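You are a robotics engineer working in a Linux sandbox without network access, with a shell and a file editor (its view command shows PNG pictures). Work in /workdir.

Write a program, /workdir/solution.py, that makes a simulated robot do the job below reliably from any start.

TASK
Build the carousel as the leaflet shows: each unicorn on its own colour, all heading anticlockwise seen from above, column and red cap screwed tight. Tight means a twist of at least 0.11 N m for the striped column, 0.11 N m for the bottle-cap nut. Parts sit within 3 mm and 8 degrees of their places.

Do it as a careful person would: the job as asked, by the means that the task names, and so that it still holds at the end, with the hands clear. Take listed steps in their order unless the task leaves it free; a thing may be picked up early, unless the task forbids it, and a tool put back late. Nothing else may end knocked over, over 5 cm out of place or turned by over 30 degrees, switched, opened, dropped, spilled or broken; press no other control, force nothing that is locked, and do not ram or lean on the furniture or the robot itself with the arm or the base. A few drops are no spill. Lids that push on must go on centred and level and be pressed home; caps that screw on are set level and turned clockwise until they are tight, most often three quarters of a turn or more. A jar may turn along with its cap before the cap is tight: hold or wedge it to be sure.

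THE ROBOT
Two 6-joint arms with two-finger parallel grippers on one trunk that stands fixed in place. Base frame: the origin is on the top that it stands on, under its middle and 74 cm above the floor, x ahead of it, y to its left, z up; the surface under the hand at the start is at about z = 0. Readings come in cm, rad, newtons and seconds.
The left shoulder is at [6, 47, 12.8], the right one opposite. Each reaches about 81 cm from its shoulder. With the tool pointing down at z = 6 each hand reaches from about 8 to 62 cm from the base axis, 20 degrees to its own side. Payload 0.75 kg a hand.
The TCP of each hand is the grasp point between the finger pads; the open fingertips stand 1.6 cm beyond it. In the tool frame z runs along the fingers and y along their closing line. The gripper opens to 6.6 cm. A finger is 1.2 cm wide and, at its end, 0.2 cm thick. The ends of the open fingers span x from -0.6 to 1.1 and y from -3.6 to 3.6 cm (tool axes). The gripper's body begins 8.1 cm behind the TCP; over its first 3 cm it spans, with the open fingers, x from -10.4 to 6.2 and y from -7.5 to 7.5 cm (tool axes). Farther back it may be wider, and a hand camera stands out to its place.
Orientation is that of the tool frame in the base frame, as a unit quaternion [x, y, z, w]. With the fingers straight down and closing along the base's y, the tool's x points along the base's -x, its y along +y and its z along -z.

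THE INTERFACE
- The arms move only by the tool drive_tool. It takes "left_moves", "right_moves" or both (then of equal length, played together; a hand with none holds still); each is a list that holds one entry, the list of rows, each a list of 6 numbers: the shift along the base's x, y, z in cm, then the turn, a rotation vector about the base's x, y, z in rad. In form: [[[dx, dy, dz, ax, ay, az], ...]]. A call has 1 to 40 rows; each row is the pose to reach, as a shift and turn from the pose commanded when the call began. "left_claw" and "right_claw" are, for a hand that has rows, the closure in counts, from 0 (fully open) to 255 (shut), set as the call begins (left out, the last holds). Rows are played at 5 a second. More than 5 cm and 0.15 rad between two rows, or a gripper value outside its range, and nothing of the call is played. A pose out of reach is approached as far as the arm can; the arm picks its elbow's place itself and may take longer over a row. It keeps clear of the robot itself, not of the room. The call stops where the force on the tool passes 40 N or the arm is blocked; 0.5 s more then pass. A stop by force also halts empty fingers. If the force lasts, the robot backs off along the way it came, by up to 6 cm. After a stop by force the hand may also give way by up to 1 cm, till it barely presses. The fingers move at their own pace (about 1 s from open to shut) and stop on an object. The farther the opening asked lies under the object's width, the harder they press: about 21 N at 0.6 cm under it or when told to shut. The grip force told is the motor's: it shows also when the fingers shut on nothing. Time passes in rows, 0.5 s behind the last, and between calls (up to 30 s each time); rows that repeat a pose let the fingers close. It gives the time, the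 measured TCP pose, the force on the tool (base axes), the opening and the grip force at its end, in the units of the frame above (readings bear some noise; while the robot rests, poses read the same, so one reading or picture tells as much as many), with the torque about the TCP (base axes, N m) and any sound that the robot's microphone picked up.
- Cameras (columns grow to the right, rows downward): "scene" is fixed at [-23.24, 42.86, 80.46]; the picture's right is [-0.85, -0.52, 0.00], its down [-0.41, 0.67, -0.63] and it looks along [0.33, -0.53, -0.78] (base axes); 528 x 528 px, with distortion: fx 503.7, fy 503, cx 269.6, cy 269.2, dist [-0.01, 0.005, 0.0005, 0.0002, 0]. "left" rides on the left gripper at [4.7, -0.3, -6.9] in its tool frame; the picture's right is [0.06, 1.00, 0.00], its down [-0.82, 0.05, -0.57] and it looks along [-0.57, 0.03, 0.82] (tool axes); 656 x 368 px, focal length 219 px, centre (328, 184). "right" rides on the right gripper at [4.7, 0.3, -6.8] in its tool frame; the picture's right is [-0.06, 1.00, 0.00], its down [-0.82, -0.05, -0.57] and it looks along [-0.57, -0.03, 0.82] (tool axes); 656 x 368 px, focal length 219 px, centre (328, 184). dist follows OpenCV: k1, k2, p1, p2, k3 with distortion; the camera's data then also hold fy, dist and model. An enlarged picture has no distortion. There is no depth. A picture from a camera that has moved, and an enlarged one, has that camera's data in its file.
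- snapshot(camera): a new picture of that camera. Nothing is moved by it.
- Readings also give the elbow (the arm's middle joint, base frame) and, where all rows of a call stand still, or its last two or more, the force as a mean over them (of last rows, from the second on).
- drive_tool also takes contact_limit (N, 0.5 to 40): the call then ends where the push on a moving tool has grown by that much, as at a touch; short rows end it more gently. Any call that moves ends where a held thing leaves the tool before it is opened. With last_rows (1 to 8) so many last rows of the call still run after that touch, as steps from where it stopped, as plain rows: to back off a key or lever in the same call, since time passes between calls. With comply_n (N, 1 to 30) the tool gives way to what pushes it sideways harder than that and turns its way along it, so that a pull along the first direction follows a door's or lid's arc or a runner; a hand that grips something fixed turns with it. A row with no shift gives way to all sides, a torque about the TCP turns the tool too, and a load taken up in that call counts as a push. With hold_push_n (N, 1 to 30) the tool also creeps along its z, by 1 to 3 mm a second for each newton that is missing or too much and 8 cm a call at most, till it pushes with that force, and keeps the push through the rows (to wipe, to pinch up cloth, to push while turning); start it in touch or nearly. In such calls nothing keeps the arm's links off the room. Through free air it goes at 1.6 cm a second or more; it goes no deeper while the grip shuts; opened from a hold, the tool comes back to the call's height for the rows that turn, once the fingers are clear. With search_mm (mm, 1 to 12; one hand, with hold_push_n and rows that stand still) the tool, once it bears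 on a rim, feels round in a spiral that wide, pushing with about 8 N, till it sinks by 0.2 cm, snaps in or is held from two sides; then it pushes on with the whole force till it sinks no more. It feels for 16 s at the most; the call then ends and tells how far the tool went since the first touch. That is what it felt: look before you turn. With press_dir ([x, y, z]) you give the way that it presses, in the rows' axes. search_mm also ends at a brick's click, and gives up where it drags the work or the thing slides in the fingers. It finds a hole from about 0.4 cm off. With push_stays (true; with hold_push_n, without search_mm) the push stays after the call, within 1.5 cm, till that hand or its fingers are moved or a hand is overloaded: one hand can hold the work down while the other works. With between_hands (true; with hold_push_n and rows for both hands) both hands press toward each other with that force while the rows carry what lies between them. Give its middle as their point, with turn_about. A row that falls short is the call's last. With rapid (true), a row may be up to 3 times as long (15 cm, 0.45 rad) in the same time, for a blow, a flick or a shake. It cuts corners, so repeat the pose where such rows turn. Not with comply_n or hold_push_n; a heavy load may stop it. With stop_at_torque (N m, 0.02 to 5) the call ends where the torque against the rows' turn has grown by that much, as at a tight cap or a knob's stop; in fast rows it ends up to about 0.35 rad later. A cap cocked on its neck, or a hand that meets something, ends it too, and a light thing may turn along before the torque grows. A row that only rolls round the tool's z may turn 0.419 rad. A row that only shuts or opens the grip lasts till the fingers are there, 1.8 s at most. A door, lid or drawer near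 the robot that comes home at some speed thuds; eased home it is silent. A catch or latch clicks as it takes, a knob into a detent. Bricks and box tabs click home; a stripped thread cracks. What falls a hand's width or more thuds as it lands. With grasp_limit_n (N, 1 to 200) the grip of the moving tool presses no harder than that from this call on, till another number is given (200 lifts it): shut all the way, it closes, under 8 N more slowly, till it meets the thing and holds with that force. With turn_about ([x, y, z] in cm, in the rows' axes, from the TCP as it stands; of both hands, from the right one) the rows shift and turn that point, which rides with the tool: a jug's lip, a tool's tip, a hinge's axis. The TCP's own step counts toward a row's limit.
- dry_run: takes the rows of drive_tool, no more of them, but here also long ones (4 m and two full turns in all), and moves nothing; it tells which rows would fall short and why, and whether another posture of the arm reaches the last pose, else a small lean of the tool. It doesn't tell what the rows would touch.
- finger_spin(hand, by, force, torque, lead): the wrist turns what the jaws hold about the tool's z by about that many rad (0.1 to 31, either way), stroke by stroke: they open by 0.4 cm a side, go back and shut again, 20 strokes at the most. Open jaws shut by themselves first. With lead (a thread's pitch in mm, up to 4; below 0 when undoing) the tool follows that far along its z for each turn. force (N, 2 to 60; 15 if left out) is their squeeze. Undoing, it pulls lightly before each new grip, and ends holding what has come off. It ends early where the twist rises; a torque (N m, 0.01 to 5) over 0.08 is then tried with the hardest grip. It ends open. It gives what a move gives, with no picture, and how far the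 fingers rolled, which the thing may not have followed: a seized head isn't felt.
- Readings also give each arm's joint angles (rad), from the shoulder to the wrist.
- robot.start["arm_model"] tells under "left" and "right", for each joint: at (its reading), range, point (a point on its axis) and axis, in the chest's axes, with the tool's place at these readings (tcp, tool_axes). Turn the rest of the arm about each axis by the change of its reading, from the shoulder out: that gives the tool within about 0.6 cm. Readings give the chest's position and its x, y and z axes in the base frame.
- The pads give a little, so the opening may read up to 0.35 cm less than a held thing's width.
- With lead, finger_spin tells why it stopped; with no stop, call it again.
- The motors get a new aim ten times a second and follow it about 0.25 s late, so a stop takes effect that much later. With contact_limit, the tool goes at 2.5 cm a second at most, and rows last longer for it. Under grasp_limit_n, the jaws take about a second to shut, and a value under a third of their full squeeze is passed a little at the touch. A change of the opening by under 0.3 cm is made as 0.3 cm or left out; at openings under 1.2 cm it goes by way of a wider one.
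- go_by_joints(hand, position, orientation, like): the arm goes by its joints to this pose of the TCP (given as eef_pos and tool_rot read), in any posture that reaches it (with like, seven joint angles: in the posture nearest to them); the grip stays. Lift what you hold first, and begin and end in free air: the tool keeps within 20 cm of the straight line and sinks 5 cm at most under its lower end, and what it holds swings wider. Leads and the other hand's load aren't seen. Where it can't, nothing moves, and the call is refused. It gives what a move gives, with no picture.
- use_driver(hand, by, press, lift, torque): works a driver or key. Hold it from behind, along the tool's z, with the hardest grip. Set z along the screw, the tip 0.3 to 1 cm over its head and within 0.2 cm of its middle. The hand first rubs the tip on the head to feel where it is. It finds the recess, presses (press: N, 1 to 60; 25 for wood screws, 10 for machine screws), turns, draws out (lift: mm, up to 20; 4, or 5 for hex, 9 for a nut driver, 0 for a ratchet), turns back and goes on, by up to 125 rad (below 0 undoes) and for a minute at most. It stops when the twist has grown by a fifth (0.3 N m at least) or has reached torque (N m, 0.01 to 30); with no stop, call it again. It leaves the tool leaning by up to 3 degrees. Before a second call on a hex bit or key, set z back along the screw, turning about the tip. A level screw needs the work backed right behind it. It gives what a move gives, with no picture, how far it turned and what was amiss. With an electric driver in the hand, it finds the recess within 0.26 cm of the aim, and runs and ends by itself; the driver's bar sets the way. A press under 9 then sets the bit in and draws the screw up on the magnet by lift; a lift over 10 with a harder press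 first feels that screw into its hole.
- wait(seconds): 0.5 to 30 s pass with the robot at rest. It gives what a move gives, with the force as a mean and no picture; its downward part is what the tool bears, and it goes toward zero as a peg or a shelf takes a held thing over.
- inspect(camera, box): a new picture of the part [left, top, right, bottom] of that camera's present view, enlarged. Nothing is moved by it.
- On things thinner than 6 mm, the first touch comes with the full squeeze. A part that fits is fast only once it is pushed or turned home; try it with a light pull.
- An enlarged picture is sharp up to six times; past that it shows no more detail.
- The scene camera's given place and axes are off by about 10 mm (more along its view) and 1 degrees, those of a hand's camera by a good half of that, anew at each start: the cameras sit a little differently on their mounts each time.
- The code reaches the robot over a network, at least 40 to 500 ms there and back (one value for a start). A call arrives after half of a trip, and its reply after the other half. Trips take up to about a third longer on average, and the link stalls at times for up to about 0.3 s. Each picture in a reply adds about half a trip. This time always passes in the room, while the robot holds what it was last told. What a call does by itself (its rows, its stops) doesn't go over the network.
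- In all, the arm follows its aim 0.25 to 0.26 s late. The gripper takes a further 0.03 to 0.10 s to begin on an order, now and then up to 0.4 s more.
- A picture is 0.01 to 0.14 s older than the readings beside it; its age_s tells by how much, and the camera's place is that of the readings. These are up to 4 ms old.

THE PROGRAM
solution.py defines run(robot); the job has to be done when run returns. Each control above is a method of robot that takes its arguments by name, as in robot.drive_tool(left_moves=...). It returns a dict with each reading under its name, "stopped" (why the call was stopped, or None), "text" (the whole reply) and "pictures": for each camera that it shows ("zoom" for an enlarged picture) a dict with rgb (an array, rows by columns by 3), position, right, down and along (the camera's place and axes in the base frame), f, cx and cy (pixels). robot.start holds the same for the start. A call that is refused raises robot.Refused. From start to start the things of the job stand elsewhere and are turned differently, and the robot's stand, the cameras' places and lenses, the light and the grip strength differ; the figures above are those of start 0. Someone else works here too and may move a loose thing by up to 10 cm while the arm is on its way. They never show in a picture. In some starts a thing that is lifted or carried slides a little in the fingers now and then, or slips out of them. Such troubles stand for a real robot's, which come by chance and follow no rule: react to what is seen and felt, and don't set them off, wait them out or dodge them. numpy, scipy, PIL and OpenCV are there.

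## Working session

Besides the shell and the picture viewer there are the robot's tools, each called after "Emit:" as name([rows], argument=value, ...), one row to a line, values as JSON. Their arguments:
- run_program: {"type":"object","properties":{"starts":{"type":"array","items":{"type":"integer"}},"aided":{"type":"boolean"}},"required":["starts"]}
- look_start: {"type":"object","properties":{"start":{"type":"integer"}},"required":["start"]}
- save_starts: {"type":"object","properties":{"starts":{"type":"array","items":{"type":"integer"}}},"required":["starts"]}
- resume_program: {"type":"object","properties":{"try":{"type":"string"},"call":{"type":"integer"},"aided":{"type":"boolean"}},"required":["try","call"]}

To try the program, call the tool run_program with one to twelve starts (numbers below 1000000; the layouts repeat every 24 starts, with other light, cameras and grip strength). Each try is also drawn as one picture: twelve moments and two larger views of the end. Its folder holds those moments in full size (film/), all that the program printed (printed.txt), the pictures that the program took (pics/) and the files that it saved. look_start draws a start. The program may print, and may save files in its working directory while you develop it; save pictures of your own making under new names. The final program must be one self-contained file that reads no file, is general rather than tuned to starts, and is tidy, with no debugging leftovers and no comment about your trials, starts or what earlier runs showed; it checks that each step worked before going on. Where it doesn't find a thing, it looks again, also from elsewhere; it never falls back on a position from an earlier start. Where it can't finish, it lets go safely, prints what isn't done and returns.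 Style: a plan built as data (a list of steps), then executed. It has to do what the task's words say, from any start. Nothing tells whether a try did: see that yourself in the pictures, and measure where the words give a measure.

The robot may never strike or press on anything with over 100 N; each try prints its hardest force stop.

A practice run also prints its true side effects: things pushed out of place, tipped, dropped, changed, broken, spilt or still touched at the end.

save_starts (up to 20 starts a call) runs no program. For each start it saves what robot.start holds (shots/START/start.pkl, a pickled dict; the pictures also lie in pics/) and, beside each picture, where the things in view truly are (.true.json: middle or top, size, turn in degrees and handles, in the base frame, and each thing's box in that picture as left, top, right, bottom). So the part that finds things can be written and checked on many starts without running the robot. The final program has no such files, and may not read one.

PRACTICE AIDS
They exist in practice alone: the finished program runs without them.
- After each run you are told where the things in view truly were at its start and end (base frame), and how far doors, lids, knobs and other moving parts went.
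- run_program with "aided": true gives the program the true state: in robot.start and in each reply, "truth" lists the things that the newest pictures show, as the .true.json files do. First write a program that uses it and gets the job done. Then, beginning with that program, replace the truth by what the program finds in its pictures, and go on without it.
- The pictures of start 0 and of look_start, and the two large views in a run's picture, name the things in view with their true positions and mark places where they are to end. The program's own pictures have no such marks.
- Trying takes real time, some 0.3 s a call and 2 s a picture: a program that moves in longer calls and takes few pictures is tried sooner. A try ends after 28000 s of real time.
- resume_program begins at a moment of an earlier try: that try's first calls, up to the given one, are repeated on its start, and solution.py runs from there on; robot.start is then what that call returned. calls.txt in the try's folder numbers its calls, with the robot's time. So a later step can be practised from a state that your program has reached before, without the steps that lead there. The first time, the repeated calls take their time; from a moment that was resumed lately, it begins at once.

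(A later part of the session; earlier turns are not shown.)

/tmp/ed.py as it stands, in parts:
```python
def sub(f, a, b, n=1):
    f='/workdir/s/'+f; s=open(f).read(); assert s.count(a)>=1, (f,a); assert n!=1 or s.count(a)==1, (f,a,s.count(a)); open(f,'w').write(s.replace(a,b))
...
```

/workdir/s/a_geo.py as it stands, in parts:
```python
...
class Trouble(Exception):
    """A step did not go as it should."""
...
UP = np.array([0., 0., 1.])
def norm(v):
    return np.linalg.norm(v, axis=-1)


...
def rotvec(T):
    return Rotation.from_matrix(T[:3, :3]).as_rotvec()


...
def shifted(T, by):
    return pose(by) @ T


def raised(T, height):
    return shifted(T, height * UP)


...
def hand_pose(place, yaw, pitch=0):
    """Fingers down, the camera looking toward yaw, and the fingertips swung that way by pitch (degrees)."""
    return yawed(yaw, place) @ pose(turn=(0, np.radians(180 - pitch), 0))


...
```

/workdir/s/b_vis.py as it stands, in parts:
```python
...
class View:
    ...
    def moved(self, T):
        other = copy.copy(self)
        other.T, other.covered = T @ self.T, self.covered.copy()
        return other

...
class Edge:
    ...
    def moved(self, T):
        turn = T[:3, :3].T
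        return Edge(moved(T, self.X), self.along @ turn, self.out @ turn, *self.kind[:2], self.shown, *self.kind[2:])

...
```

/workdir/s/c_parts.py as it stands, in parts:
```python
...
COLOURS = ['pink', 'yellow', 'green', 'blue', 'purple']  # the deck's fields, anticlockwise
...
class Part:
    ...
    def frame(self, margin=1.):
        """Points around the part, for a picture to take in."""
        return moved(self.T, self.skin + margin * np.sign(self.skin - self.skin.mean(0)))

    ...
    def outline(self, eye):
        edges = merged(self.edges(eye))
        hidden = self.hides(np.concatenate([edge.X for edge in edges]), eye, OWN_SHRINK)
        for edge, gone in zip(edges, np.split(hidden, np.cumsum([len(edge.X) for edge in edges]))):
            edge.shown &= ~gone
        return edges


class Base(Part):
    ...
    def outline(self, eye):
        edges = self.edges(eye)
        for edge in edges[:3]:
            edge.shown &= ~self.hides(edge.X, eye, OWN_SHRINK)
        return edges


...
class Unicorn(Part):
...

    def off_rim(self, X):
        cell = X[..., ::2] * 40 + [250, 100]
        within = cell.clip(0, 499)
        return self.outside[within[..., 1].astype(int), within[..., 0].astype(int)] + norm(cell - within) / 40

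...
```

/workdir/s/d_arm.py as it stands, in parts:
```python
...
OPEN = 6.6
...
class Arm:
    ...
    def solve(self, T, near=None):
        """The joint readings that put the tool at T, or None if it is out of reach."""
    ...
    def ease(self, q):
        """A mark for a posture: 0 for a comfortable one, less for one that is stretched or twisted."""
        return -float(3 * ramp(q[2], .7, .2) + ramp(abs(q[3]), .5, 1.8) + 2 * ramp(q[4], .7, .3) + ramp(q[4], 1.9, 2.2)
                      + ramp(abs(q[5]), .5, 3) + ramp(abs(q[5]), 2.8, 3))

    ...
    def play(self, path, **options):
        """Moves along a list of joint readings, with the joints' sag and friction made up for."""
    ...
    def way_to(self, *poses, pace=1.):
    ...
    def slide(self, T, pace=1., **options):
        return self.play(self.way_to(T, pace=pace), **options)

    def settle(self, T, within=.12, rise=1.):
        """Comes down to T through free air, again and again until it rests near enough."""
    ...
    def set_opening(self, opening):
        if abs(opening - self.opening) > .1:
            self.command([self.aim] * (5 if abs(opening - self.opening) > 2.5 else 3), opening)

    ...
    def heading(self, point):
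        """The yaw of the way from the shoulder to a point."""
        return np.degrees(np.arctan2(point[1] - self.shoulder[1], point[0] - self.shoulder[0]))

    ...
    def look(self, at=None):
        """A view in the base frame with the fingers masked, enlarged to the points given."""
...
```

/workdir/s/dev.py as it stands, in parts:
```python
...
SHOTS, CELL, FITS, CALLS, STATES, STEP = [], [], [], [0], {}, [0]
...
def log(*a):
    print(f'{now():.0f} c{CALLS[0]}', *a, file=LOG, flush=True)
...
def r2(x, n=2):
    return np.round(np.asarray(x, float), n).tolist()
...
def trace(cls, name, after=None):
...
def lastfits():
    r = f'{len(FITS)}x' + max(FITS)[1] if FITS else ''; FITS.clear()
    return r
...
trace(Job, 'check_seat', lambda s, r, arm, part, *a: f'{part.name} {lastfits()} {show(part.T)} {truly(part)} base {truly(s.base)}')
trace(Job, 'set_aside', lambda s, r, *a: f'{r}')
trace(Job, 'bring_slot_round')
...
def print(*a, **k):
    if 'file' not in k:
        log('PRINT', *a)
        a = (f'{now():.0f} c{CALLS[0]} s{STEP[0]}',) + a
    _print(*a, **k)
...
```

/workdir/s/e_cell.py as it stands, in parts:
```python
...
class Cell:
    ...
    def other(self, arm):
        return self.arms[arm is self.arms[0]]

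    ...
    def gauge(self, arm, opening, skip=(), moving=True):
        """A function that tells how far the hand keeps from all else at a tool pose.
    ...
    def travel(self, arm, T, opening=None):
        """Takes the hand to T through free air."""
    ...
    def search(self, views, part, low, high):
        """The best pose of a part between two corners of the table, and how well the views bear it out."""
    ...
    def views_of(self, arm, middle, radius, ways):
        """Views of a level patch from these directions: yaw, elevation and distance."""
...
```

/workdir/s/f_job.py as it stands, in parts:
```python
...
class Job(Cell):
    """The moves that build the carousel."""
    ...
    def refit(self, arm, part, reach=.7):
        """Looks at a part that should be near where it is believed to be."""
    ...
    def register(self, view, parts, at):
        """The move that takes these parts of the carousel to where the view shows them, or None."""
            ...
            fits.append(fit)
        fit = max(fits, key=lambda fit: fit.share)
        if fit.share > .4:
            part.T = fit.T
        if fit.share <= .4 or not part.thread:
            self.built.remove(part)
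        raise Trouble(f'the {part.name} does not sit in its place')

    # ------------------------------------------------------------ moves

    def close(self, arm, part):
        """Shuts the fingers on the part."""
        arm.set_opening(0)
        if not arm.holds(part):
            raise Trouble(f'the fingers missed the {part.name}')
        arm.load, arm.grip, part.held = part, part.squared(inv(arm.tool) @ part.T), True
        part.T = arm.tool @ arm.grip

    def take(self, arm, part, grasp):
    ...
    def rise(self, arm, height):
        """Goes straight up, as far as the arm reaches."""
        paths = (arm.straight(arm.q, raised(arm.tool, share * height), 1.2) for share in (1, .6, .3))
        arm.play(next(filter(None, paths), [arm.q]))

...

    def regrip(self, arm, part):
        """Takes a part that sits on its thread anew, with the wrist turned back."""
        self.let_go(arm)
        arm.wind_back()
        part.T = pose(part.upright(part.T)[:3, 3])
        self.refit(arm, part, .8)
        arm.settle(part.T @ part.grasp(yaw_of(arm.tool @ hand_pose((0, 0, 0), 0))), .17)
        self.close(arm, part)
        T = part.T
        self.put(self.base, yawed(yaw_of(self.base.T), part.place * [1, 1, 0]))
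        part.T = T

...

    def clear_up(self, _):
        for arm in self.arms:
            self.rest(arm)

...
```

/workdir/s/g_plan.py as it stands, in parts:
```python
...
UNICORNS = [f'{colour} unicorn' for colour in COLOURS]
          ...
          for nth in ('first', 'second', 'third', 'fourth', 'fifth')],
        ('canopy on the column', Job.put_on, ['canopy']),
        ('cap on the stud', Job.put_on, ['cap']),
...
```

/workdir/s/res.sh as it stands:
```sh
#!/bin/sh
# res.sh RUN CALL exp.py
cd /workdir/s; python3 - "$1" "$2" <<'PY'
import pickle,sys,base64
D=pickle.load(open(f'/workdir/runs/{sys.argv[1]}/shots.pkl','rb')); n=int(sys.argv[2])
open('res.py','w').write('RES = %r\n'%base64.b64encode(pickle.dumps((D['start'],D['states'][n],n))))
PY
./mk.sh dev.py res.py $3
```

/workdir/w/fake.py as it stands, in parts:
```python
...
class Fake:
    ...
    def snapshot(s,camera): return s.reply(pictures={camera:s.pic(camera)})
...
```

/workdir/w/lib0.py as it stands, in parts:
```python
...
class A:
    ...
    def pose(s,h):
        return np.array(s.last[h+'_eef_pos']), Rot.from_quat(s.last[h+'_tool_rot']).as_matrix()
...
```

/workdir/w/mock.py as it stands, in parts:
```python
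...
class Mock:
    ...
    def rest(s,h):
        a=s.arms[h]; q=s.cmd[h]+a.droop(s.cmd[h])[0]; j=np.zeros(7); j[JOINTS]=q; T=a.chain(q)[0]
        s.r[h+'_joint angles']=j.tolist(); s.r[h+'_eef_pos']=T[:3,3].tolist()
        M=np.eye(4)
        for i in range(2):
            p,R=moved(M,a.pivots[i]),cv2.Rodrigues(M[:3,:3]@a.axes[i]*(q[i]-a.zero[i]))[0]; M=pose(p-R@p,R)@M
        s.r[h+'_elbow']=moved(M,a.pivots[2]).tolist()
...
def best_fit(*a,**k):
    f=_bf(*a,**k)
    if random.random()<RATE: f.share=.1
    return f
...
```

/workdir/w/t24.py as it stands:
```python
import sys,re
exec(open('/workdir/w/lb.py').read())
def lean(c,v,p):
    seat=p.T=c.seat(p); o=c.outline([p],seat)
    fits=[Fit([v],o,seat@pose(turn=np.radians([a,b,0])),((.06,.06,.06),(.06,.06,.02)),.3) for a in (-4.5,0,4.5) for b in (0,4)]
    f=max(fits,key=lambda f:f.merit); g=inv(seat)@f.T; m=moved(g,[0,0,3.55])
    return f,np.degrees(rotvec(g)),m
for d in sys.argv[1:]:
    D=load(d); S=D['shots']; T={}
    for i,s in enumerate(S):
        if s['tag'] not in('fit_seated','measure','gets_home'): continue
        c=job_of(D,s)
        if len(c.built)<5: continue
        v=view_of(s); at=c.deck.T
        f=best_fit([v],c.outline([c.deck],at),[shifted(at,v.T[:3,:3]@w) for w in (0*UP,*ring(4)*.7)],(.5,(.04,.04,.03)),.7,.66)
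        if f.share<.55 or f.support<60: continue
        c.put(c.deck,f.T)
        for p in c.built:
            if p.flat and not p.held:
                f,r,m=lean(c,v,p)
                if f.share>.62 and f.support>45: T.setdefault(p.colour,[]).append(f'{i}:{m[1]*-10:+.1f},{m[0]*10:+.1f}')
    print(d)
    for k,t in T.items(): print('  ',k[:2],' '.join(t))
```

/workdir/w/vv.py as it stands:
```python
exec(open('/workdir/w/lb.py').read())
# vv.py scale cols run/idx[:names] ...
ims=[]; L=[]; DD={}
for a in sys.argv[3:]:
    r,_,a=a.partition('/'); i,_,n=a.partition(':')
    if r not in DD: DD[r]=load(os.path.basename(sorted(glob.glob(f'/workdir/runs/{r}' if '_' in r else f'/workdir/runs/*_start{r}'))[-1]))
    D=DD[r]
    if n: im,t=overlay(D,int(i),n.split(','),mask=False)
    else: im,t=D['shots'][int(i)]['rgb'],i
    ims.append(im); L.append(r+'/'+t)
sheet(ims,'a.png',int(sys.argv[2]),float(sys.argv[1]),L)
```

```bash
cd /workdir/w; cat > t25.py <<'E'
import glob,re,numpy as np
for d in sorted(glob.glob('/workdir/runs/05[78]_*')):
    L=open(d+'/log.txt').read(); L=L[L.index('== cap screwed'):]; s=''; last=None
    for l in L.split('\n'):
        if ' regrip [' in l:
            p=np.array(eval(re.search(r'\[.*?\]',l)[0]))[:2]
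            s+=f' {np.linalg.norm(p-last)*10:.1f}' if last is not None else ' .'; last=p
        if 'STOPPED' in l: s+=' S'
        if ' wring ' in l: s+=' W'+l.split()[3]
        if ' take ' in l: s+=' '+l.split()[3][0]
    print(d[-8:],s)
E
python t25.py
sed -i 's/^    print(d)$/    k=min(i for i,s in enumerate(S) if "canopy" in s["built"]); print(d,"canopy on from",k)/' t24.py
(python t24.py 058_start108 058_start109 058_start110 > /tmp/a.txt &  python t24.py 058_start112 058_start115 058_start118 > /tmp/b.txt; wait); cat /tmp/a.txt /tmp/b.txt | awk '{if($1~/058/)print; else {s=$1; for(i=(NF>7?NF-5:2);i<=NF;i++) s=s" "$i; print "  "s}}'
```

```text
start100  r . 0.5 0.2 S 0.2 W0.07 S 0.4 W0.66
start101  r . 0.6 0.7 0.2 S 0.4 W0.21
start102  r . 0.6 0.4 0.6 S 1.0 W0.27
start103  r . 0.1 0.9 0.3 S 0.1 W0.26
start104  r . 0.7 1.0 0.1 S 0.7 W0.09 S 0.9 W0.27
start105  r . 1.1 0.3 0.4 S 1.0 W0.27
start106  r . 0.7 0.4 S 0.3 W0.23
start119  r . 0.2 0.7 0.2 S 0.5 W0.3
_start96  r . 1.2 0.4 0.4 S 0.5 W0.31
_start97  l . 1.3 0.6 S 0.9 W0.08 S 1.2 W0.49
_start98  r . 0.5 0.4 S 0.7 W0.34
_start99  r . 0.3 0.6 0.5 S 0.6 W0.26
start107  r . 0.2 0.6 1.0 S 0.8 W0.38
start108  l . 0.4 0.2 S 0.8 W0.53
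start109  r . 0.4 0.1 0.1 S 0.5 W0.2
start110  r . 0.2 0.4 S 0.6 W0.26
start111  l . 0.8 0.2 S 0.2 W0.32
start112  r . 0.4 0.2 S 1.3 W0.28
start113  r . 0.5 0.8 S 0.1 W0.31
start114  r . 0.3 0.6 0.3 S 3.7 W0.28
start115  r . 0.1 0.5 S 0.4 W0.32
start116  l . 0.5 0.0 0.4 S 0.7 W0.26
start117  r . 0.8 0.8 0.2 S 0.3 W0.26
start118  r . 0.7 0.3 2.0 S 0.2 W0.24
058_start108 canopy on from 97
  ye 85:-2.1,-0.1 86:-2.2,+0.1 87:-0.6,-0.2 88:+0.1,+0.0 93:+0.1,-0.2 96:+0.9,-0.5
  bl 85:+0.4,+2.6 86:+0.4,+2.6 93:-0.1,+2.6 94:+0.3,+3.0 95:+0.3,+2.8 96:-0.1,+2.6
  gr 85:-2.5,+0.2 87:-2.8,+0.1 88:+1.4,-0.1 94:+1.2,-0.1 95:+1.4,-0.1 97:+2.8,-0.0
  pi 86:+0.2,-0.0 88:+0.2,-0.1 93:+0.6,+0.2 94:+1.0,-0.5 95:+0.9,-0.5 96:+0.5,+0.1
  pu 88:-0.1,+0.1 94:+1.0,+0.8 95:+0.2,+0.2
058_start109 canopy on from 96
  gr 80:+1.0,-0.0 84:-2.4,+0.2 87:-2.1,+0.3 92:-2.3,+0.1 94:-2.4,-0.0 95:-2.3,+0.1
  ye 84:-1.9,-0.1 85:-2.4,+0.2 86:-1.0,-0.2 87:-2.4,+0.1 93:-2.2,-0.2 94:-1.8,-0.3
  pi 87:+0.5,+0.1 92:+0.4,+0.3 93:+0.6,+0.2 94:+0.6,+0.2 95:+0.4,+0.1 96:+0.1,-0.1
  bl 87:+0.3,-0.1 92:+0.4,-0.3 93:+0.3,-0.1 94:+0.1,-0.1 95:+0.4,-0.2 96:+0.5,-0.0
  pu 87:+0.2,+0.0 92:-0.2,+0.1 95:-0.2,+0.1 96:+0.2,-0.1
058_start110 canopy on from 94
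  gr 74:+2.6,-0.3 82:+2.6,-0.3 84:-2.4,-0.2 92:-2.5,-0.2 93:-2.7,+0.1 94:-2.8,+0.4
  ye 72:+2.8,+2.1 73:+2.3,+2.8 74:-0.0,-0.2 75:+0.4,+0.0 93:+0.3,+2.1 94:+0.4,+2.4
  pu 73:-2.4,-0.1 75:+0.0,-0.3 82:-0.4,+0.4 83:-0.3,+2.3 84:-0.2,+2.5 92:+0.3,+2.9
  bl 75:+0.0,+0.1 81:+2.7,-0.2 82:+2.5,+0.1 84:-2.4,+0.1 92:-2.5,+0.2
  pi 84:+0.1,+2.6 93:+0.6,+2.3
058_start112 canopy on from 93
  ye 81:-0.1,+0.3 82:+0.5,-0.4 83:-0.1,+0.1 84:+0.4,-0.5 89:+0.0,-0.2 92:-0.1,-0.1
  pi 76:-0.3,+2.6 79:-0.2,+2.4 80:+0.8,+3.3 81:-0.2,+2.4 82:+1.0,+3.4 83:-0.1,-0.5
  gr 82:+2.5,-0.3 83:+2.6,-0.0 84:+2.5,-0.3 90:+2.5,-0.0 91:+2.4,-0.2 93:+2.5,-0.1
  bl 80:+2.5,-0.2 82:+2.1,-0.3 84:-2.2,-0.4 89:-2.8,-0.2 92:-2.7,-0.3 93:-2.4,-0.3
  pu 84:+2.5,+0.2 89:+2.6,+0.4 90:+3.7,+0.7 91:+3.6,+0.7 92:+2.6,+0.4
058_start115 canopy on from 96
  pi 80:-3.0,-0.0 81:-2.3,-0.3 85:-2.0,-0.2 87:-2.0,-0.2 89:-0.5,-0.1 94:-0.3,-0.0
  bl 86:-2.4,-0.3 87:-2.1,-0.6 89:-0.2,-0.1 94:-0.1,-0.5 95:+0.1,-0.6 96:-0.1,-0.4
  gr 86:-2.5,+0.1 87:-1.5,+0.4 88:+2.4,+0.1 89:+1.4,-0.2 94:+2.6,-0.2 95:+2.6,-0.1
  ye 81:+2.7,-0.1 84:+3.1,+0.0 86:+2.7,+0.0 87:+2.5,+0.2 89:+2.7,+0.7 95:+2.8,-0.2
  pu 89:+0.3,+0.0 94:+0.2,+0.5 95:+0.4,+0.5 96:+0.3,+0.1
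058_start118 canopy on from 100
  pu 83:-0.9,+0.1 85:-2.3,+1.0 91:+2.9,-0.1 97:+2.4,+0.0 98:+2.3,+0.1 100:+2.4,-0.2
  bl 88:-1.7,-0.4 89:-2.4,-0.1 90:+2.3,-0.4 91:+3.0,+0.1 96:+3.1,-0.7 99:+2.9,-0.6
  gr 84:+1.9,-0.2 85:-0.0,+2.8 89:+0.6,+2.4 91:+0.3,+0.1 97:+1.2,-0.3 98:+1.2,-0.3
  pi 91:-0.1,+0.4 96:-0.4,+0.4 97:-0.0,+0.1 98:-0.0,+0.3 99:-0.4,+0.3 100:+0.0,-0.0
  ye 91:+0.2,+2.1 97:+1.3,+3.0 98:+1.4,+3.0
```

```bash
cd /workdir/s; cat /tmp/ed.py; cat > /tmp/e1.py <<'E'
exec(open('/tmp/ed.py').read())
sub('c_parts.py','''    def off_rim(self, X):
''','''    def prods(self):
        """Tool poses, in its frame, at which the shut fingers touch its horn from the front."""
        return [hand_pose((2.8, 0, 7.1), yaw) @ pose((-.4, 0, -.4)) for yaw in (90, 270, 70, 110, 250, 290)]

    def off_rim(self, X):
''')
sub('f_job.py','''    # ------------------------------------------------------------ moves

''','''    def leaning(self, arm, parts):
        """Looks how these unicorns stand in their slots. Gives those that lean forward."""
        middle, views = self.deck.place + 3 * UP, []
        for view in self.views_of(arm, middle, 8.5, [(arm.heading(middle) + turn, 52, 24) for turn in (-35, 35)]):
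            move = self.register(view, [self.deck], self.deck.T)
            views += [] if move is None else [view.moved(inv(move))]
        for part in parts:
            seat = part.T = self.seat(part)
            starts = [seat @ pose(turn=(aside, forward, 0)) for forward in (0, .07) for aside in (0, -.08, .08)]
            fit = best_fit(views, self.outline([part], seat), starts, (.06, (.06, .06, .02)), .3, .85)
            part.T = fit.T if fit.share > .4 else seat
        return [part for part in parts if rotvec(inv(self.seat(part)) @ part.T)[1] > .03]

    # ------------------------------------------------------------ moves

''')
sub('f_job.py','''    def regrip(self, arm, part):
''','''    def nudge(self, part):
        """Tips a unicorn back by its horn, and lets it come forward onto its foot so slowly that it stays there."""
        choices = [(arm.ease(q) + min(room(T), 1.5), arm, prod) for arm in self.arms
                   for room in [self.gauge(arm, 0, [part], False)] for prod in part.prods() for T in [part.T @ prod]
                   for q in [arm.solve(raised(T, 4))] if q is not None and room(T) > .5]
        if not choices:
            raise Trouble(f'no hand can get at the {part.name}')
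        _, arm, prod = max(choices, key=lambda choice: choice[0])
        before, beyond = shifted(prod, (.7, 0, 0)), shifted(prod, (-.9, 0, 0))
        self.rest(self.other(arm))
        self.travel(arm, raised(part.T @ before, 4), opening=0)
        self.refit(arm, part)
        arm.settle(part.T @ before, .25)
        arm.play(arm.way_to(part.T @ beyond, part.T @ before, pace=.15))
        self.rise(arm, 3)
        arm.set_opening(OPEN)
        self.watcher = arm

    def regrip(self, arm, part):
''')
sub('f_job.py','''    def clear_up(self, _):
''','''    def straighten(self, parts):
        """Sets unicorns upright that lean forward in their slots, which takes their middles off their places."""
        for nudges_left in (3, 2, 1, 0):
            self.rest(self.other(self.watcher))
            leaning = self.leaning(self.watcher, parts)
            for part in leaning if nudges_left else ():
                with suppress(Trouble):
                    self.nudge(part)
            if not leaning:
                return
        print('Still leaning:', ', '.join(part.name for part in leaning))

    def clear_up(self, _):
''')
sub('g_plan.py','''        ('canopy on the column',''','''        ('unicorns upright', Job.straighten, UNICORNS),
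        ('canopy on the column',''')
sub('dev.py','''trace(Job, 'set_aside',''','''def alltrue(s):
    return ' '.join(f"{x['name'][:2]}:{x['tilt']}" for x in SHOTS[-1]['truth'] or [] if 'unicorn' in x['name'])
trace(Job, 'leaning', lambda s, r, arm, parts: f'{arm.side} ' + ' '.join(f'{p.colour[:2]} {r2(np.degrees(rotvec(inv(s.seat(p)) @ p.T))[:2], 1)}' for p in parts) + f' -> {[p.colour for p in r]} {alltrue(s)} {lastfits()[:0]}')
trace(Job, 'nudge', lambda s, r, part: f'{s.watcher.side} {part.name}')
trace(Job, 'set_aside',''')
E
python /tmp/e1.py; grep -n "== canopy" ../runs/058_start1{07,10,13,11,18,08}/log.txt; cat ../w/mock.py | head -80
```

```text
def sub(f, a, b, n=1):
    f='/workdir/s/'+f; s=open(f).read(); assert s.count(a)>=1, (f,a); assert n!=1 or s.count(a)==1, (f,a,s.count(a)); open(f,'w').write(s.replace(a,b))
def swap(f, start, end, new):
    f='/workdir/s/'+f; s=open(f).read(); assert s.count(start)==1, (f,start,s.count(start)); i=s.index(start); j=s.index(end,i+len(start)); open(f,'w').write(s[:i]+new+s[j:])
../runs/058_start107/log.txt:289:806 c384 == canopy on the column
../runs/058_start110/log.txt:267:854 c372 == canopy on the column
../runs/058_start113/log.txt:271:857 c385 == canopy on the column
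../runs/058_start111/log.txt:264:810 c357 == canopy on the column
../runs/058_start118/log.txt:279:793 c383 == canopy on the column
../runs/058_start108/log.txt:271:836 c365 == canopy on the column
"""logic test: ideal robot, ideal sight"""
import os,sys,pickle,glob,json,random
k=int(sys.argv[1]); RATE=float(sys.argv[2]) if len(sys.argv)>2 else 0
os.makedirs(f'/workdir/w/mock/{k}',exist_ok=True); os.chdir(f'/workdir/w/mock/{k}')
for f in sorted(glob.glob('/workdir/s/[a-z]_*.py')): exec(compile(open(f).read(),f,'exec'))
random.seed(k)
L={}
for f in glob.glob(f'/workdir/shots/{k}/**/*.true.json',recursive=True):
    D=json.load(open(f))
    for x in (D if isinstance(D,list) else D.get('things',D)): L[x['name']]=x
TN={'spacer':'spacer','cap':'nut','deck':'carousel deck','canopy':'striped canopy','column':'column','base':'carousel base'}
def true_pose(part):
    t=[x for n,x in L.items() if (TN.get(part.name) or part.colour+' carousel') in n]
    if not t: print('layout incomplete',part.name); os._exit(0)
    t=t[0]; return yawed(t['yaw']-90*(part.name=='deck'),np.array(t['centre'])-[0,0,t['size'][2]/2])
class Mock:
    class Refused(Exception): pass
    def __init__(s):
        s.start=pickle.load(open(f'/workdir/shots/{k}/start.pkl','rb')); s.r={a:b for a,b in s.start.items() if a not in('pictures','truth')}
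        s.arms={h:Arm(s,s.r,h) for h in('left','right')}; s.cmd={h:a.q for h,a in s.arms.items()}; s.turned=0
        for a in s.arms.values(): a.limits=np.array(s.start['arm_model'][a.side]['range'])[JOINTS]
    def rest(s,h):
        a=s.arms[h]; q=s.cmd[h]+a.droop(s.cmd[h])[0]; j=np.zeros(7); j[JOINTS]=q; T=a.chain(q)[0]
        s.r[h+'_joint angles']=j.tolist(); s.r[h+'_eef_pos']=T[:3,3].tolist()
        M=np.eye(4)
        for i in range(2):
            p,R=moved(M,a.pivots[i]),cv2.Rodrigues(M[:3,:3]@a.axes[i]*(q[i]-a.zero[i]))[0]; M=pose(p-R@p,R)@M
        s.r[h+'_elbow']=moved(M,a.pivots[2]).tolist()
    def reply(s,dt,**m):
        s.r['time']+=dt; return dict(dict(s.r,stopped=None,text='',pictures={}),**m)
    def go_by_joints(s,hand,position,orientation,like):
        a=s.arms[hand]; q=a.solve(pose(position,Rotation.from_quat(orientation).as_matrix()),np.array(like)[JOINTS]); s.cmd[hand]=s.cmd[hand] if q is None else q; s.rest(hand); return s.reply(1)
    def drive_tool(s,stop_at_torque=None,**k):
        h='left' if 'left_moves' in k else 'right'; a=s.arms[h]; rows=np.array(k[h+'_moves'][0]); T0=P=a.chain(s.cmd[h])[0]; stop=None
        Ts=[pose(T0[:3,3]+r[:3],pose(turn=r[3:])[:3,:3]@T0[:3,:3]) for r in rows]
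        for A,B in zip([T0]+Ts,Ts):
            g=gap_to(A,B); roll=abs(unit(g[3:])@A[:3,2])>.999
            if norm(g[:3])>5 or norm(g[3:])>(.419 if roll else .15): raise s.Refused(f'row too long {g}')
        if stop_at_torque:
            s.turned+=1
            if s.turned%2==0: Ts=Ts[:len(Ts)//2]; stop='torque'
        for T in Ts:
            q=a.solve(T,s.cmd[h])
            if q is None: print('row out of reach',r2(s.cmd[h]),[f.name for f in traceback.extract_stack()[-9:-4]]); continue
            s.cmd[h]=q
        s.rest(h)
        if h+'_claw' in k:
            o=6.6*(1-k[h+'_claw']/255); tool=a.tool
            near=[p for p in CELL[0].parts if p.T is not None and p.distance(moved(inv(p.T),moved(tool,[[.3,0,1]])))[0]<.3]
            s.r[h+'_opening']=round(max([o]+[p.width-.1 for p in near]),2)
        s.r[h+'_wrist_torque']=(-.25*a.tool[:3,2]).tolist()
        return s.reply(len(Ts)*.2+.8,stopped=stop)
    def dry_run(s,**k): return dict(text='every row is in reach',stopped=None)
    def snapshot(s,camera,box=None):
        a=s.arms[camera]; T=a.tool@a.lens.T
        p=dict(rgb=np.full((368,656,3),100,np.uint8),f=219,cx=328,cy=184,position=T[:3,3],right=T[:3,0],down=T[:3,1],along=T[:3,2])
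        return s.reply(.5,pictures={camera:p,'zoom':p})
    inspect=snapshot
class Fit:
    def __init__(s,views,outline,guess,slack,reach=.6):
        for v in views: outline(v.eye(guess))
        s.T,s.share,s.support,s.sought,s.merit,s.spread=guess,.9,100,110,90,np.zeros(6)+.01
_bf=best_fit
def best_fit(*a,**k):
    f=_bf(*a,**k)
    if random.random()<RATE: f.share=.1
    return f
def _search(self,views,part,low,high):
    T=part.T if part.T is not None else true_pose(part)
    return (.8,.8,T) if (T[:2,3]>low).all() and (T[:2,3]<high).all() else (0,0,None)
Cell.search=_search
def _fb(self,view):
    f=Fit([],None,true_pose(self.base),None); return f
Cell.find_base=_fb
Arm.find_mount=lambda s:1.
if os.path.exists('/workdir/w/mock_more.py'): exec(open('/workdir/w/mock_more.py').read())
exec(compile(open('/workdir/s/dev.py').read(),'/workdir/s/dev.py','exec'))
def save(r): pass
run(Mock())
```

```bash
cd /workdir/w; cat mock_more.py; cp mock_more.py /tmp/mm.bak; cat >> mock_more.py <<'E'
_lean=Job.leaning; _n=[0]
def _lean2(s,arm,parts):
    _lean(s,arm,parts); _n[0]+=1
    return parts if _n[0]==1 else []
Job.leaning=_lean2
E
(timeout 500 python mock.py 7 0 > /tmp/a.txt 2>&1 & timeout 500 python mock.py 23 0 > /tmp/b.txt 2>&1; wait); cat /tmp/a.txt /tmp/b.txt; for k in 7 23; do sed -n '/unicorns upright/,/== canopy/p' mock/$k/log.txt | cut -c1-150 | grep -v "register\|refit\|settle"; done
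```

```text
_travel=Cell.travel
def _travel2(self,arm,T,opening=None):
    try: return _travel(self,arm,T,opening)
    except Trouble as t:
        room=self.gauge(arm,opening or arm.opening)
        print('TRAVEL',sys._getframe(2).f_code.co_name,sys._getframe(3).f_code.co_name,arm.load and arm.load.name,r2(arm.tool[:3,3],1),r2(arm.tool[:3,2]),r2(arm.q),'room %.2f'%room(arm.tool),'->',r2(T[:3,3],1),r2(T[:3,2]),r2(arm.solve(T)) if arm.solve(T) is not None else None,'room %.2f'%room(T), 'other',r2(self.other(arm).tool[:3,3],0))
        if os.environ.get('STOP'): os._exit(0)
        raise
Cell.travel=_travel2
if os.environ.get('DBG'):
    def _travel3(self,arm,T,opening=None):
        try: return _travel(self,arm,T,opening)
        except Trouble as t:
            room=self.gauge(arm,opening or arm.opening); q=arm.q; end=arm.tool
            print('base',show(self.base.T),'tool',r2(end[:3,3]),r2(end[:3,0]),r2(end[:3,2]),arm.opening)
            for far in (2,4,8,13):
                for way in (UP,*unit(ring(6)+.6*UP)):
                    p=arm.solve(shifted(end,far*way),q)
                    if p is not None: print(far,r2(way,1),r2([room(arm.tool_at(x)) for x in np.linspace(q,p,4)],1),r2([room(arm.tool_at(x)) for x in np.linspace(p,arm.solve(T),14)],1))
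            os._exit(0)
    Cell.travel=_travel3
890 c418 s16 The carousel is built.
890 c418 s16 wall 61 peak MB 152
874 c405 s16 The carousel is built.
874 c405 s16 wall 51 peak MB 152
616 c290 == unicorns upright
628 c295 leaning right pi [0.0, 0.0] ye [0.0, 0.0] gr [0.0, 0.0] bl [0.0, 0.0] pu [0.0, 0.0] -> ['pink', 'yellow', 'green', 'blue', 'purple']  
644 c302 nudge right pink unicorn
664 c310 nudge left yellow unicorn
682 c317 nudge left green unicorn
700 c324 nudge left blue unicorn
717 c331 nudge left purple unicorn
727 c335 leaning left pi [0.0, 0.0] ye [0.0, 0.0] gr [0.0, 0.0] bl [0.0, 0.0] pu [0.0, 0.0] -> []  
727 c335 == canopy on the column
612 c281 == unicorns upright
615 c283 leaning left pi [0.0, 0.0] ye [0.0, 0.0] gr [0.0, 0.0] bl [0.0, 0.0] pu [0.0, 0.0] -> ['pink', 'yellow', 'green', 'blue', 'purple']  
633 c290 nudge left pink unicorn
650 c297 nudge left yellow unicorn
668 c304 nudge left green unicorn
688 c312 nudge right blue unicorn
705 c319 nudge right purple unicorn
708 c321 leaning right pi [0.0, 0.0] ye [0.0, 0.0] gr [0.0, 0.0] bl [0.0, 0.0] pu [0.0, 0.0] -> []  
708 c321 == canopy on the column
```

```bash
cd /workdir/s; echo "UNTIL = 12" > ../w/x_until.py; ./res.sh 058_start110 372 ../w/x_until.py
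```

```text
(no output)
```

Emit:
resume_program(try="058_start110", call=372, aided=true)

```text
start 110: the program ran to its end; ended at 937 s after 32 calls; force stops 0; side effects: none; picture: runs/060_start110/film.png
truly, at the start (base frame, cm): carousel base middle [19.8, -4.8, 3.8], turned 116.0 degrees; wooden spacer middle [21.6, 9.9, 1.0], turned 61.0 degrees; carousel deck middle [2.0, -29.0, 1.6], turned 25.0 degrees; pink carousel unicorn middle [7.9, 24.0, 4.2], turned -90.0 degrees; yellow carousel unicorn middle [1.9, 24.0, 4.2], turned -90.0 degrees; green carousel unicorn middle [13.9, 24.0, 4.2], turned -90.0 degrees; blue carousel unicorn middle [7.9, 15.0, 4.2], turned -90.0 degrees; purple carousel unicorn middle [13.9, 15.0, 4.2], turned -90.0 degrees; striped canopy middle [26.4, -33.3, 2.8], turned 174.0 degrees; striped column middle [22.0, 15.0, 6.8], turned 90.0 degrees; bottle-cap nut middle [13.8, 33.3, 0.7], turned -87.0 degrees; carousel leaflet middle [42.8, 0.8, 13.3], turned -89.0 degrees; rider board middle [12.5, 19.5, 1.1], turned -90.0 degrees; canopy board middle [13.5, -25.5, 0.3], turned -90.0 degrees
truly, at the end (base frame, cm): carousel base middle [19.8, -4.4, 3.8], turned 117.0 degrees; carousel deck middle [19.8, -4.2, 5.4], turned 57.0 degrees; pink carousel unicorn middle [24.6, -7.5, 8.3], turned 57.0 degrees; yellow carousel unicorn middle [23.9, -1.0, 8.3], turned 129.0 degrees; green carousel unicorn middle [17.7, 1.2, 8.3], turned -159.0 degrees; blue carousel unicorn middle [13.9, -4.6, 8.3], turned -87.0 degrees; purple carousel unicorn middle [18.3, -9.7, 8.3], turned -15.0 degrees; striped canopy middle [28.2, -42.1, 2.4], turned 176.0 degrees; striped column middle [19.8, -4.4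, 12.7], turned 80.0 degrees; bottle-cap nut middle [13.8, 33.3, 0.7], turned -87.0 degrees; rider board middle [12.2, 19.9, 1.1], turned -90.0 degrees; carousel leaflet middle [42.8, 0.8, 13.3], turned -89.0 degrees; canopy board middle [13.5, -25.5, 0.3], turned -90.0 degrees
936 c404 s12 wall 57 peak MB 128
```

```bash
cd /workdir/runs; cat 060_start110/log.txt | cut -c1-220
```

```text
854 c372 == unicorns upright
862 c376 register True 1x[#0 sh 0.82 sup 233 d [-0.08, -0.1, 0.02] [-0.1, 0.1, -0.0]]
862 c376 register True 1x[#1 sh 0.83 sup 239 d [0.02, -0.08, 0.02] [-0.1, -0.1, 0.0]]
862 c376 leaning right pi [0.1, 4.4] ye [0.1, 4.2] gr [-4.5, -0.1] bl [-4.7, 0.1] pu [0.0, 4.6] -> ['pink', 'yellow', 'purple'] pi:5 ye:5 gr:5 bl:5 pu:5 
867 c378 refit pink unicorn 1x[#2 sh 0.84 sup 185 d [0.13, -0.07, 0.06] [-0.1, 0.1, 0.0]]
872 c380 settle n2 [0.19, 0.1, -0.13] [-0.0, 0.0, 0.3]
884 c384 nudge right pink unicorn
893 c387 refit yellow unicorn 1x[#3 sh 0.74 sup 153 d [-0.19, -0.13, 0.08] [-0.5, -0.4, -0.2]]
898 c389 settle n2 [0.04, -0.07, 0.12] [-0.1, -0.1, 0.0]
909 c393 nudge right yellow unicorn
914 c395 refit purple unicorn 7x[#4 sh 0.68 sup 149 d [-0.03, -0.17, 0.53] [0.0, -0.0, -0.0]]
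917 c396 settle n1 [0.22, -0.06, 0.16] [0.1, -0.2, -0.0]
929 c400 nudge right purple unicorn
936 c404 register True 1x[#5 sh 0.79 sup 237 d [-0.06, -0.08, 0.04] [-0.0, 0.1, -0.1]]
936 c404 register True 1x[#6 sh 0.86 sup 246 d [0.0, -0.11, 0.04] [-0.1, -0.1, 0.0]]
936 c404 leaning right pi [4.8, -0.0] ye [-4.4, -0.2] gr [4.5, 0.1] bl [4.6, 0.2] pu [-0.0, -0.1] -> [] pi:5 ye:5 gr:5 bl:5 pu:0 
936 c404 PRINT wall 57 peak MB 128
```

```bash
cd /workdir/s; cat > /workdir/w/x_step.py <<'E'

def tr(c, robot):
    seen = {}
    for cam in ('right',):
        for x in robot.snapshot(camera=cam)['truth']:
            seen[x['name']] = x
    d = seen.get('carousel deck')
    s = ' '.join(f"{k[:2]} {seen[k + ' carousel unicorn']['tilt']} {seen[k + ' carousel unicorn']['centre'][:2]}" if k + ' carousel unicorn' in seen else k[:2] + ' -' for k in COLOURS)
    return f"{s} deck {d and (d['centre'], d['yaw'], d['tilt'])}"
def experiment(c):
    self = c
    for part in c.leaning(c.watcher, c.unicorns):
        choices = [(arm.ease(q) + min(room(T), 1.5), arm, prod) for arm in self.arms
                   for room in [self.gauge(arm, 0, [part], False)] for prod in part.prods() for T in [part.T @ prod]
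                   for q in [arm.solve(raised(T, 4))] if q is not None and room(T) > .5]
        _, arm, prod = max(choices, key=lambda choice: choice[0])
        before = shifted(prod, (.7, 0, 0))
        self.rest(self.other(arm))
        self.travel(arm, raised(part.T @ before, 4), opening=0)
        self.refit(arm, part)
        arm.settle(part.T @ before, .25)
        log(part.name, arm.side, r2(prod[:3, 0]), tr(c, arm.robot))
        for x in (.3, .1, -.1, -.3, -.5, -.7, -.9, -.6, -.3, 0, .7):
            arm.slide(part.T @ shifted(prod, (x, 0, 0)), .15)
            log(x, r2((inv(part.T) @ arm.tool)[:3, 3] - prod[:3, 3]), tr(c, arm.robot))
            if x in (.3, -.5):
                c.look(arm, part.frame(1))
        self.rise(arm, 3)
    c.leaning(c.watcher, c.unicorns)
E
./res.sh 058_start110 372 ../w/x_step.py
```

```text
(no output)
```

Emit:
resume_program(try="058_start110", call=372, aided=true)

```text
start 110: the program ran to its end; ended at 983 s after 97 calls; force stops 0; side effects: none; picture: runs/061_start110/film.png
truly, at the start (base frame, cm): carousel base middle [19.8, -4.8, 3.8], turned 116.0 degrees; wooden spacer middle [21.6, 9.9, 1.0], turned 61.0 degrees; carousel deck middle [2.0, -29.0, 1.6], turned 25.0 degrees; pink carousel unicorn middle [7.9, 24.0, 4.2], turned -90.0 degrees; yellow carousel unicorn middle [1.9, 24.0, 4.2], turned -90.0 degrees; green carousel unicorn middle [13.9, 24.0, 4.2], turned -90.0 degrees; blue carousel unicorn middle [7.9, 15.0, 4.2], turned -90.0 degrees; purple carousel unicorn middle [13.9, 15.0, 4.2], turned -90.0 degrees; striped canopy middle [26.4, -33.3, 2.8], turned 174.0 degrees; striped column middle [22.0, 15.0, 6.8], turned 90.0 degrees; bottle-cap nut middle [13.8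, 33.3, 0.7], turned -87.0 degrees; carousel leaflet middle [42.8, 0.8, 13.3], turned -89.0 degrees; rider board middle [12.5, 19.5, 1.1], turned -90.0 degrees; canopy board middle [13.5, -25.5, 0.3], turned -90.0 degrees
truly, at the end (base frame, cm): carousel base middle [19.8, -4.4, 3.8], turned 117.0 degrees; carousel deck middle [19.8, -4.3, 5.4], turned 56.0 degrees; pink carousel unicorn middle [24.4, -7.5, 8.3], turned 56.0 degrees; yellow carousel unicorn middle [23.9, -1.0, 8.3], turned 128.0 degrees; green carousel unicorn middle [17.9, 0.7, 8.3], turned -160.0 degrees; blue carousel unicorn middle [13.9, -4.6, 8.3], turned -88.0 degrees; purple carousel unicorn middle [18.1, -9.7, 8.3], turned -16.0 degrees; striped canopy middle [28.2, -42.1, 2.4], turned 176.0 degrees; striped column middle [19.8, -4.4, 12.7], turned 80.0 degrees; bottle-cap nut middle [13.8, 33.3, 0.7], turned -87.0 degrees; rider board middle [12.2, 19.9, 1.1], turned -90.0 degrees; carousel leaflet middle [42.8, 0.8, 13.3], turned -89.0 degrees; canopy board middle [13.5, -25.5, 0.3], turned -90.0 degrees
982 c433 s11 wall 129 peak MB 129
```

```bash
cd /workdir/runs; cat 061_start110/log.txt | cut -d' ' -f3- | sed 's/, /,/g' | cut -c1-190; cd ../w; python vv.py 0.8 2 061_start110/2 061_start110/3 061_start110/4 061_start110/0
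```

```text
register True 1x[#0 sh 0.82 sup 234 d [0.02,-0.12,0.02] [-0.1,0.0,-0.1]]
register True 1x[#1 sh 0.80 sup 233 d [0.04,-0.09,0.02] [-0.1,-0.1,0.0]]
leaning right pi [0.1,4.4] ye [0.1,4.2] gr [-4.4,-0.1] bl [-4.7,-0.0] pu [-0.0,4.6] -> ['pink','yellow','purple'] pi:5 ye:5 gr:5 bl:5 pu:5 
refit pink unicorn 1x[#2 sh 0.84 sup 186 d [0.1,-0.08,0.06] [-0.1,0.1,-0.1]]
settle n1 [0.03,-0.21,0.25] [0.0,-0.0,-0.2]
pink unicorn right [-0.0,-1.0,-0.0] pi 5 [24.6,-7.2] ye 5 [24.0,-0.6] gr 5 [17.9,0.7] bl 5 [14.4,-4.6] pu 5 [18.5,-9.7] deck ([19.8,-4.2,5.4],57.0,0)
0.3 [0.45,-0.02,-0.16] pi 5 [24.6,-7.2] ye 5 [24.0,-0.6] gr 5 [17.9,0.7] bl 5 [14.4,-4.6] pu 5 [18.5,-9.7] deck ([19.8,-4.2,5.4],57.0,0)
0.1 [0.22,-0.06,-0.35] pi 5 [24.6,-7.2] ye 5 [24.0,-0.6] gr 5 [17.9,0.7] bl 5 [14.4,-4.6] pu 5 [18.5,-9.7] deck ([19.8,-4.2,5.4],57.0,0)
-0.1 [0.1,-0.08,-0.51] pi 5 [24.6,-7.2] ye 5 [24.0,-0.6] gr 5 [17.9,0.7] bl 5 [14.4,-4.6] pu 5 [18.5,-9.7] deck ([19.8,-4.2,5.4],57.0,0)
-0.3 [-0.12,-0.12,-0.31] pi 1 [24.5,-7.4] ye 5 [24.0,-0.6] gr 5 [17.9,0.7] bl 5 [14.4,-4.6] pu 5 [18.5,-9.7] deck ([19.8,-4.2,5.4],57.0,0)
-0.5 [-0.38,-0.16,-0.4] pi 0 [24.4,-7.4] ye 5 [24.0,-0.6] gr 5 [17.9,0.7] bl 5 [14.4,-4.6] pu 5 [18.5,-9.7] deck ([19.8,-4.2,5.4],57.0,0)
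-0.7 [-0.49,-0.12,-0.49] pi 0 [24.4,-7.4] ye 5 [24.0,-0.6] gr 5 [17.9,0.7] bl 5 [14.4,-4.6] pu 5 [18.5,-9.7] deck ([19.8,-4.2,5.4],57.0,0)
-0.9 [-0.82,-0.2,-0.32] pi 3 [24.4,-7.5] ye 5 [24.0,-0.6] gr 5 [17.9,0.7] bl 5 [14.4,-4.6] pu 5 [18.5,-9.7] deck ([19.8,-4.2,5.4],57.0,0)
-0.6 [-0.58,-0.06,-0.14] pi 3 [24.4,-7.5] ye 5 [24.0,-0.6] gr 5 [17.9,0.7] bl 5 [14.4,-4.6] pu 5 [18.5,-9.7] deck ([19.8,-4.2,5.4],57.0,0)
-0.3 [-0.35,-0.06,-0.11] pi 3 [24.4,-7.5] ye 5 [24.0,-0.6] gr 5 [17.9,0.7] bl 5 [14.4,-4.6] pu 5 [18.5,-9.7] deck ([19.8,-4.2,5.4],57.0,0)
0 [-0.02,-0.04,-0.0] pi 3 [24.4,-7.5] ye 5 [24.0,-0.6] gr 5 [17.9,0.7] bl 5 [14.4,-4.6] pu 5 [18.5,-9.7] deck ([19.8,-4.2,5.4],57.0,0)
0.7 [0.78,-0.04,-0.11] pi 3 [24.4,-7.5] ye 5 [24.0,-0.6] gr 5 [17.9,0.7] bl 5 [14.4,-4.6] pu 5 [18.5,-9.7] deck ([19.8,-4.2,5.4],57.0,0)
refit yellow unicorn 1x[#5 sh 0.73 sup 151 d [-0.16,-0.11,0.1] [-0.4,-0.4,-0.2]]
settle n2 [0.01,-0.09,0.05] [0.2,-0.0,-0.1]
yellow unicorn right [0.34,0.94,-0.0] pi 3 [24.4,-7.5] ye 5 [24.0,-0.6] gr 5 [17.9,0.7] bl 5 [14.4,-4.6] pu 5 [18.5,-9.7] deck ([19.8,-4.2,5.4],57.0,0)
0.3 [0.29,0.07,0.07] pi 3 [24.4,-7.5] ye 5 [24.0,-0.6] gr 5 [17.9,0.7] bl 5 [14.4,-4.6] pu 5 [18.5,-9.7] deck ([19.8,-4.2,5.4],57.0,0)
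0.1 [0.12,-0.02,0.06] pi 3 [24.4,-7.5] ye 5 [24.0,-0.6] gr 5 [17.9,0.7] bl 5 [14.4,-4.6] pu 5 [18.5,-9.7] deck ([19.8,-4.2,5.4],57.0,0)
-0.1 [-0.05,-0.03,-0.0] pi 3 [24.4,-7.5] ye 5 [24.0,-0.6] gr 5 [17.9,0.7] bl 5 [14.4,-4.6] pu 5 [18.5,-9.7] deck ([19.8,-4.2,5.4],57.0,0)
-0.3 [-0.22,-0.02,-0.05] pi 1 [24.4,-7.4] ye 0 [24.1,-0.8] gr 5 [17.9,0.7] bl 5 [14.4,-4.6] pu 5 [18.5,-9.7] deck ([19.8,-4.2,5.4],57.0,0)
-0.5 [-0.51,0.06,0.06] pi 0 [24.4,-7.4] ye 0 [24.1,-0.8] gr 5 [17.9,0.7] bl 5 [14.4,-4.6] pu 5 [18.5,-9.7] deck ([19.8,-4.2,5.4],57.0,0)
-0.7 [-0.64,0.15,0.1] pi 0 [24.4,-7.4] ye 4 [24.0,-1.0] gr 5 [17.9,0.7] bl 5 [14.4,-4.6] pu 5 [18.5,-9.7] deck ([19.8,-4.2,5.4],57.0,0)
-0.9 [-0.92,0.01,0.13] pi 0 [24.5,-7.4] ye 5 [23.9,-1.0] gr 5 [17.9,0.7] bl 1 [14.1,-4.6] pu 5 [18.5,-9.7] deck ([19.8,-4.2,5.4],57.0,0)
-0.6 [-0.68,-0.02,0.37] pi 0 [24.4,-7.4] ye 5 [23.9,-1.0] gr 5 [17.9,0.7] bl 5 [13.9,-4.6] pu 5 [18.5,-9.7] deck ([19.8,-4.3,5.4],56.0,0)
-0.3 [-0.28,-0.01,0.41] pi 0 [24.4,-7.4] ye 5 [23.9,-1.0] gr 5 [17.9,0.7] bl 5 [13.9,-4.6] pu 5 [18.5,-9.7] deck ([19.8,-4.3,5.4],56.0,0)
0 [-0.16,-0.08,0.46] pi 0 [24.4,-7.4] ye 5 [23.9,-1.0] gr 5 [17.9,0.7] bl 5 [13.9,-4.6] pu 5 [18.5,-9.7] deck ([19.8,-4.3,5.4],56.0,0)
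0.7 [0.68,-0.02,0.58] pi 0 [24.4,-7.4] ye 5 [23.9,-1.0] gr 5 [17.9,0.7] bl 5 [13.9,-4.6] pu 5 [18.5,-9.7] deck ([19.8,-4.3,5.4],56.0,0)
refit purple unicorn 7x[#8 sh 0.68 sup 152 d [-0.45,0.2,0.14] [-0.7,0.2,-0.5]]
settle n1 [0.21,-0.06,0.16] [0.2,-0.0,0.2]
purple unicorn right [-0.0,-1.0,-0.0] pi 0 [24.4,-7.4] ye 5 [23.9,-1.0] gr 5 [17.9,0.7] bl 5 [13.9,-4.6] pu 5 [18.5,-9.7] deck ([19.8,-4.3,5.4],56.0,0)
0.3 [0.4,-0.09,-0.14] pi 0 [24.4,-7.4] ye 5 [23.9,-1.0] gr 5 [17.9,0.7] bl 5 [13.9,-4.6] pu 5 [18.5,-9.7] deck ([19.8,-4.3,5.4],56.0,0)
0.1 [0.11,-0.13,-0.11] pi 0 [24.4,-7.4] ye 5 [23.9,-1.0] gr 5 [17.9,0.7] bl 5 [13.9,-4.6] pu 5 [18.5,-9.7] deck ([19.8,-4.3,5.4],56.0,0)
-0.1 [0.02,-0.03,-0.08] pi 0 [24.4,-7.4] ye 5 [23.9,-1.0] gr 5 [17.9,0.7] bl 5 [13.9,-4.6] pu 5 [18.5,-9.7] deck ([19.8,-4.3,5.4],56.0,0)
-0.3 [-0.23,-0.02,-0.1] pi 0 [24.4,-7.4] ye 5 [23.9,-1.0] gr 5 [17.9,0.7] bl 5 [13.9,-4.6] pu 0 [18.2,-9.7] deck ([19.8,-4.3,5.4],56.0,0)
-0.5 [-0.37,-0.04,-0.07] pi 0 [24.4,-7.5] ye 5 [23.9,-1.0] gr 5 [17.9,0.7] bl 5 [13.9,-4.6] pu 0 [18.2,-9.7] deck ([19.8,-4.3,5.4],56.0,0)
-0.7 [-0.62,-0.02,-0.09] pi 0 [24.4,-7.5] ye 5 [23.9,-1.0] gr 5 [17.9,0.7] bl 5 [13.9,-4.6] pu 0 [18.2,-9.7] deck ([19.8,-4.3,5.4],56.0,0)
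-0.9 [-0.78,0.01,-0.13] pi 0 [24.4,-7.5] ye 5 [23.9,-1.0] gr 5 [17.9,0.7] bl 5 [13.9,-4.6] pu 1 [18.1,-9.7] deck ([19.8,-4.3,5.4],56.0,0)
-0.6 [-0.62,-0.02,-0.09] pi 0 [24.4,-7.5] ye 5 [23.9,-1.0] gr 5 [17.9,0.7] bl 5 [13.9,-4.6] pu 1 [18.1,-9.7] deck ([19.8,-4.3,5.4],56.0,0)
-0.3 [-0.3,-0.12,-0.07] pi 0 [24.4,-7.5] ye 5 [23.9,-1.0] gr 5 [17.9,0.7] bl 5 [13.9,-4.6] pu 1 [18.1,-9.7] deck ([19.8,-4.3,5.4],56.0,0)
0 [-0.1,-0.07,-0.04] pi 0 [24.4,-7.5] ye 5 [23.9,-1.0] gr 5 [17.9,0.7] bl 5 [13.9,-4.6] pu 1 [18.1,-9.7] deck ([19.8,-4.3,5.4],56.0,0)
0.7 [0.68,-0.16,-0.0] pi 0 [24.4,-7.5] ye 5 [23.9,-1.0] gr 5 [17.9,0.7] bl 5 [13.9,-4.6] pu 1 [18.1,-9.7] deck ([19.8,-4.3,5.4],56.0,0)
register True 1x[#11 sh 0.77 sup 229 d [-0.07,-0.14,0.02] [-0.1,0.1,-0.6]]
register True 1x[#12 sh 0.83 sup 238 d [0.02,-0.12,0.02] [-0.1,-0.1,-0.5]]
leaning right pi [0.1,-0.1] ye [-4.2,0.2] gr [-4.6,-0.1] bl [4.6,0.0] pu [0.0,-1.5] -> [] pi:0 ye:5 gr:5 bl:5 pu:1 
PRINT wall 129 peak MB 129
```

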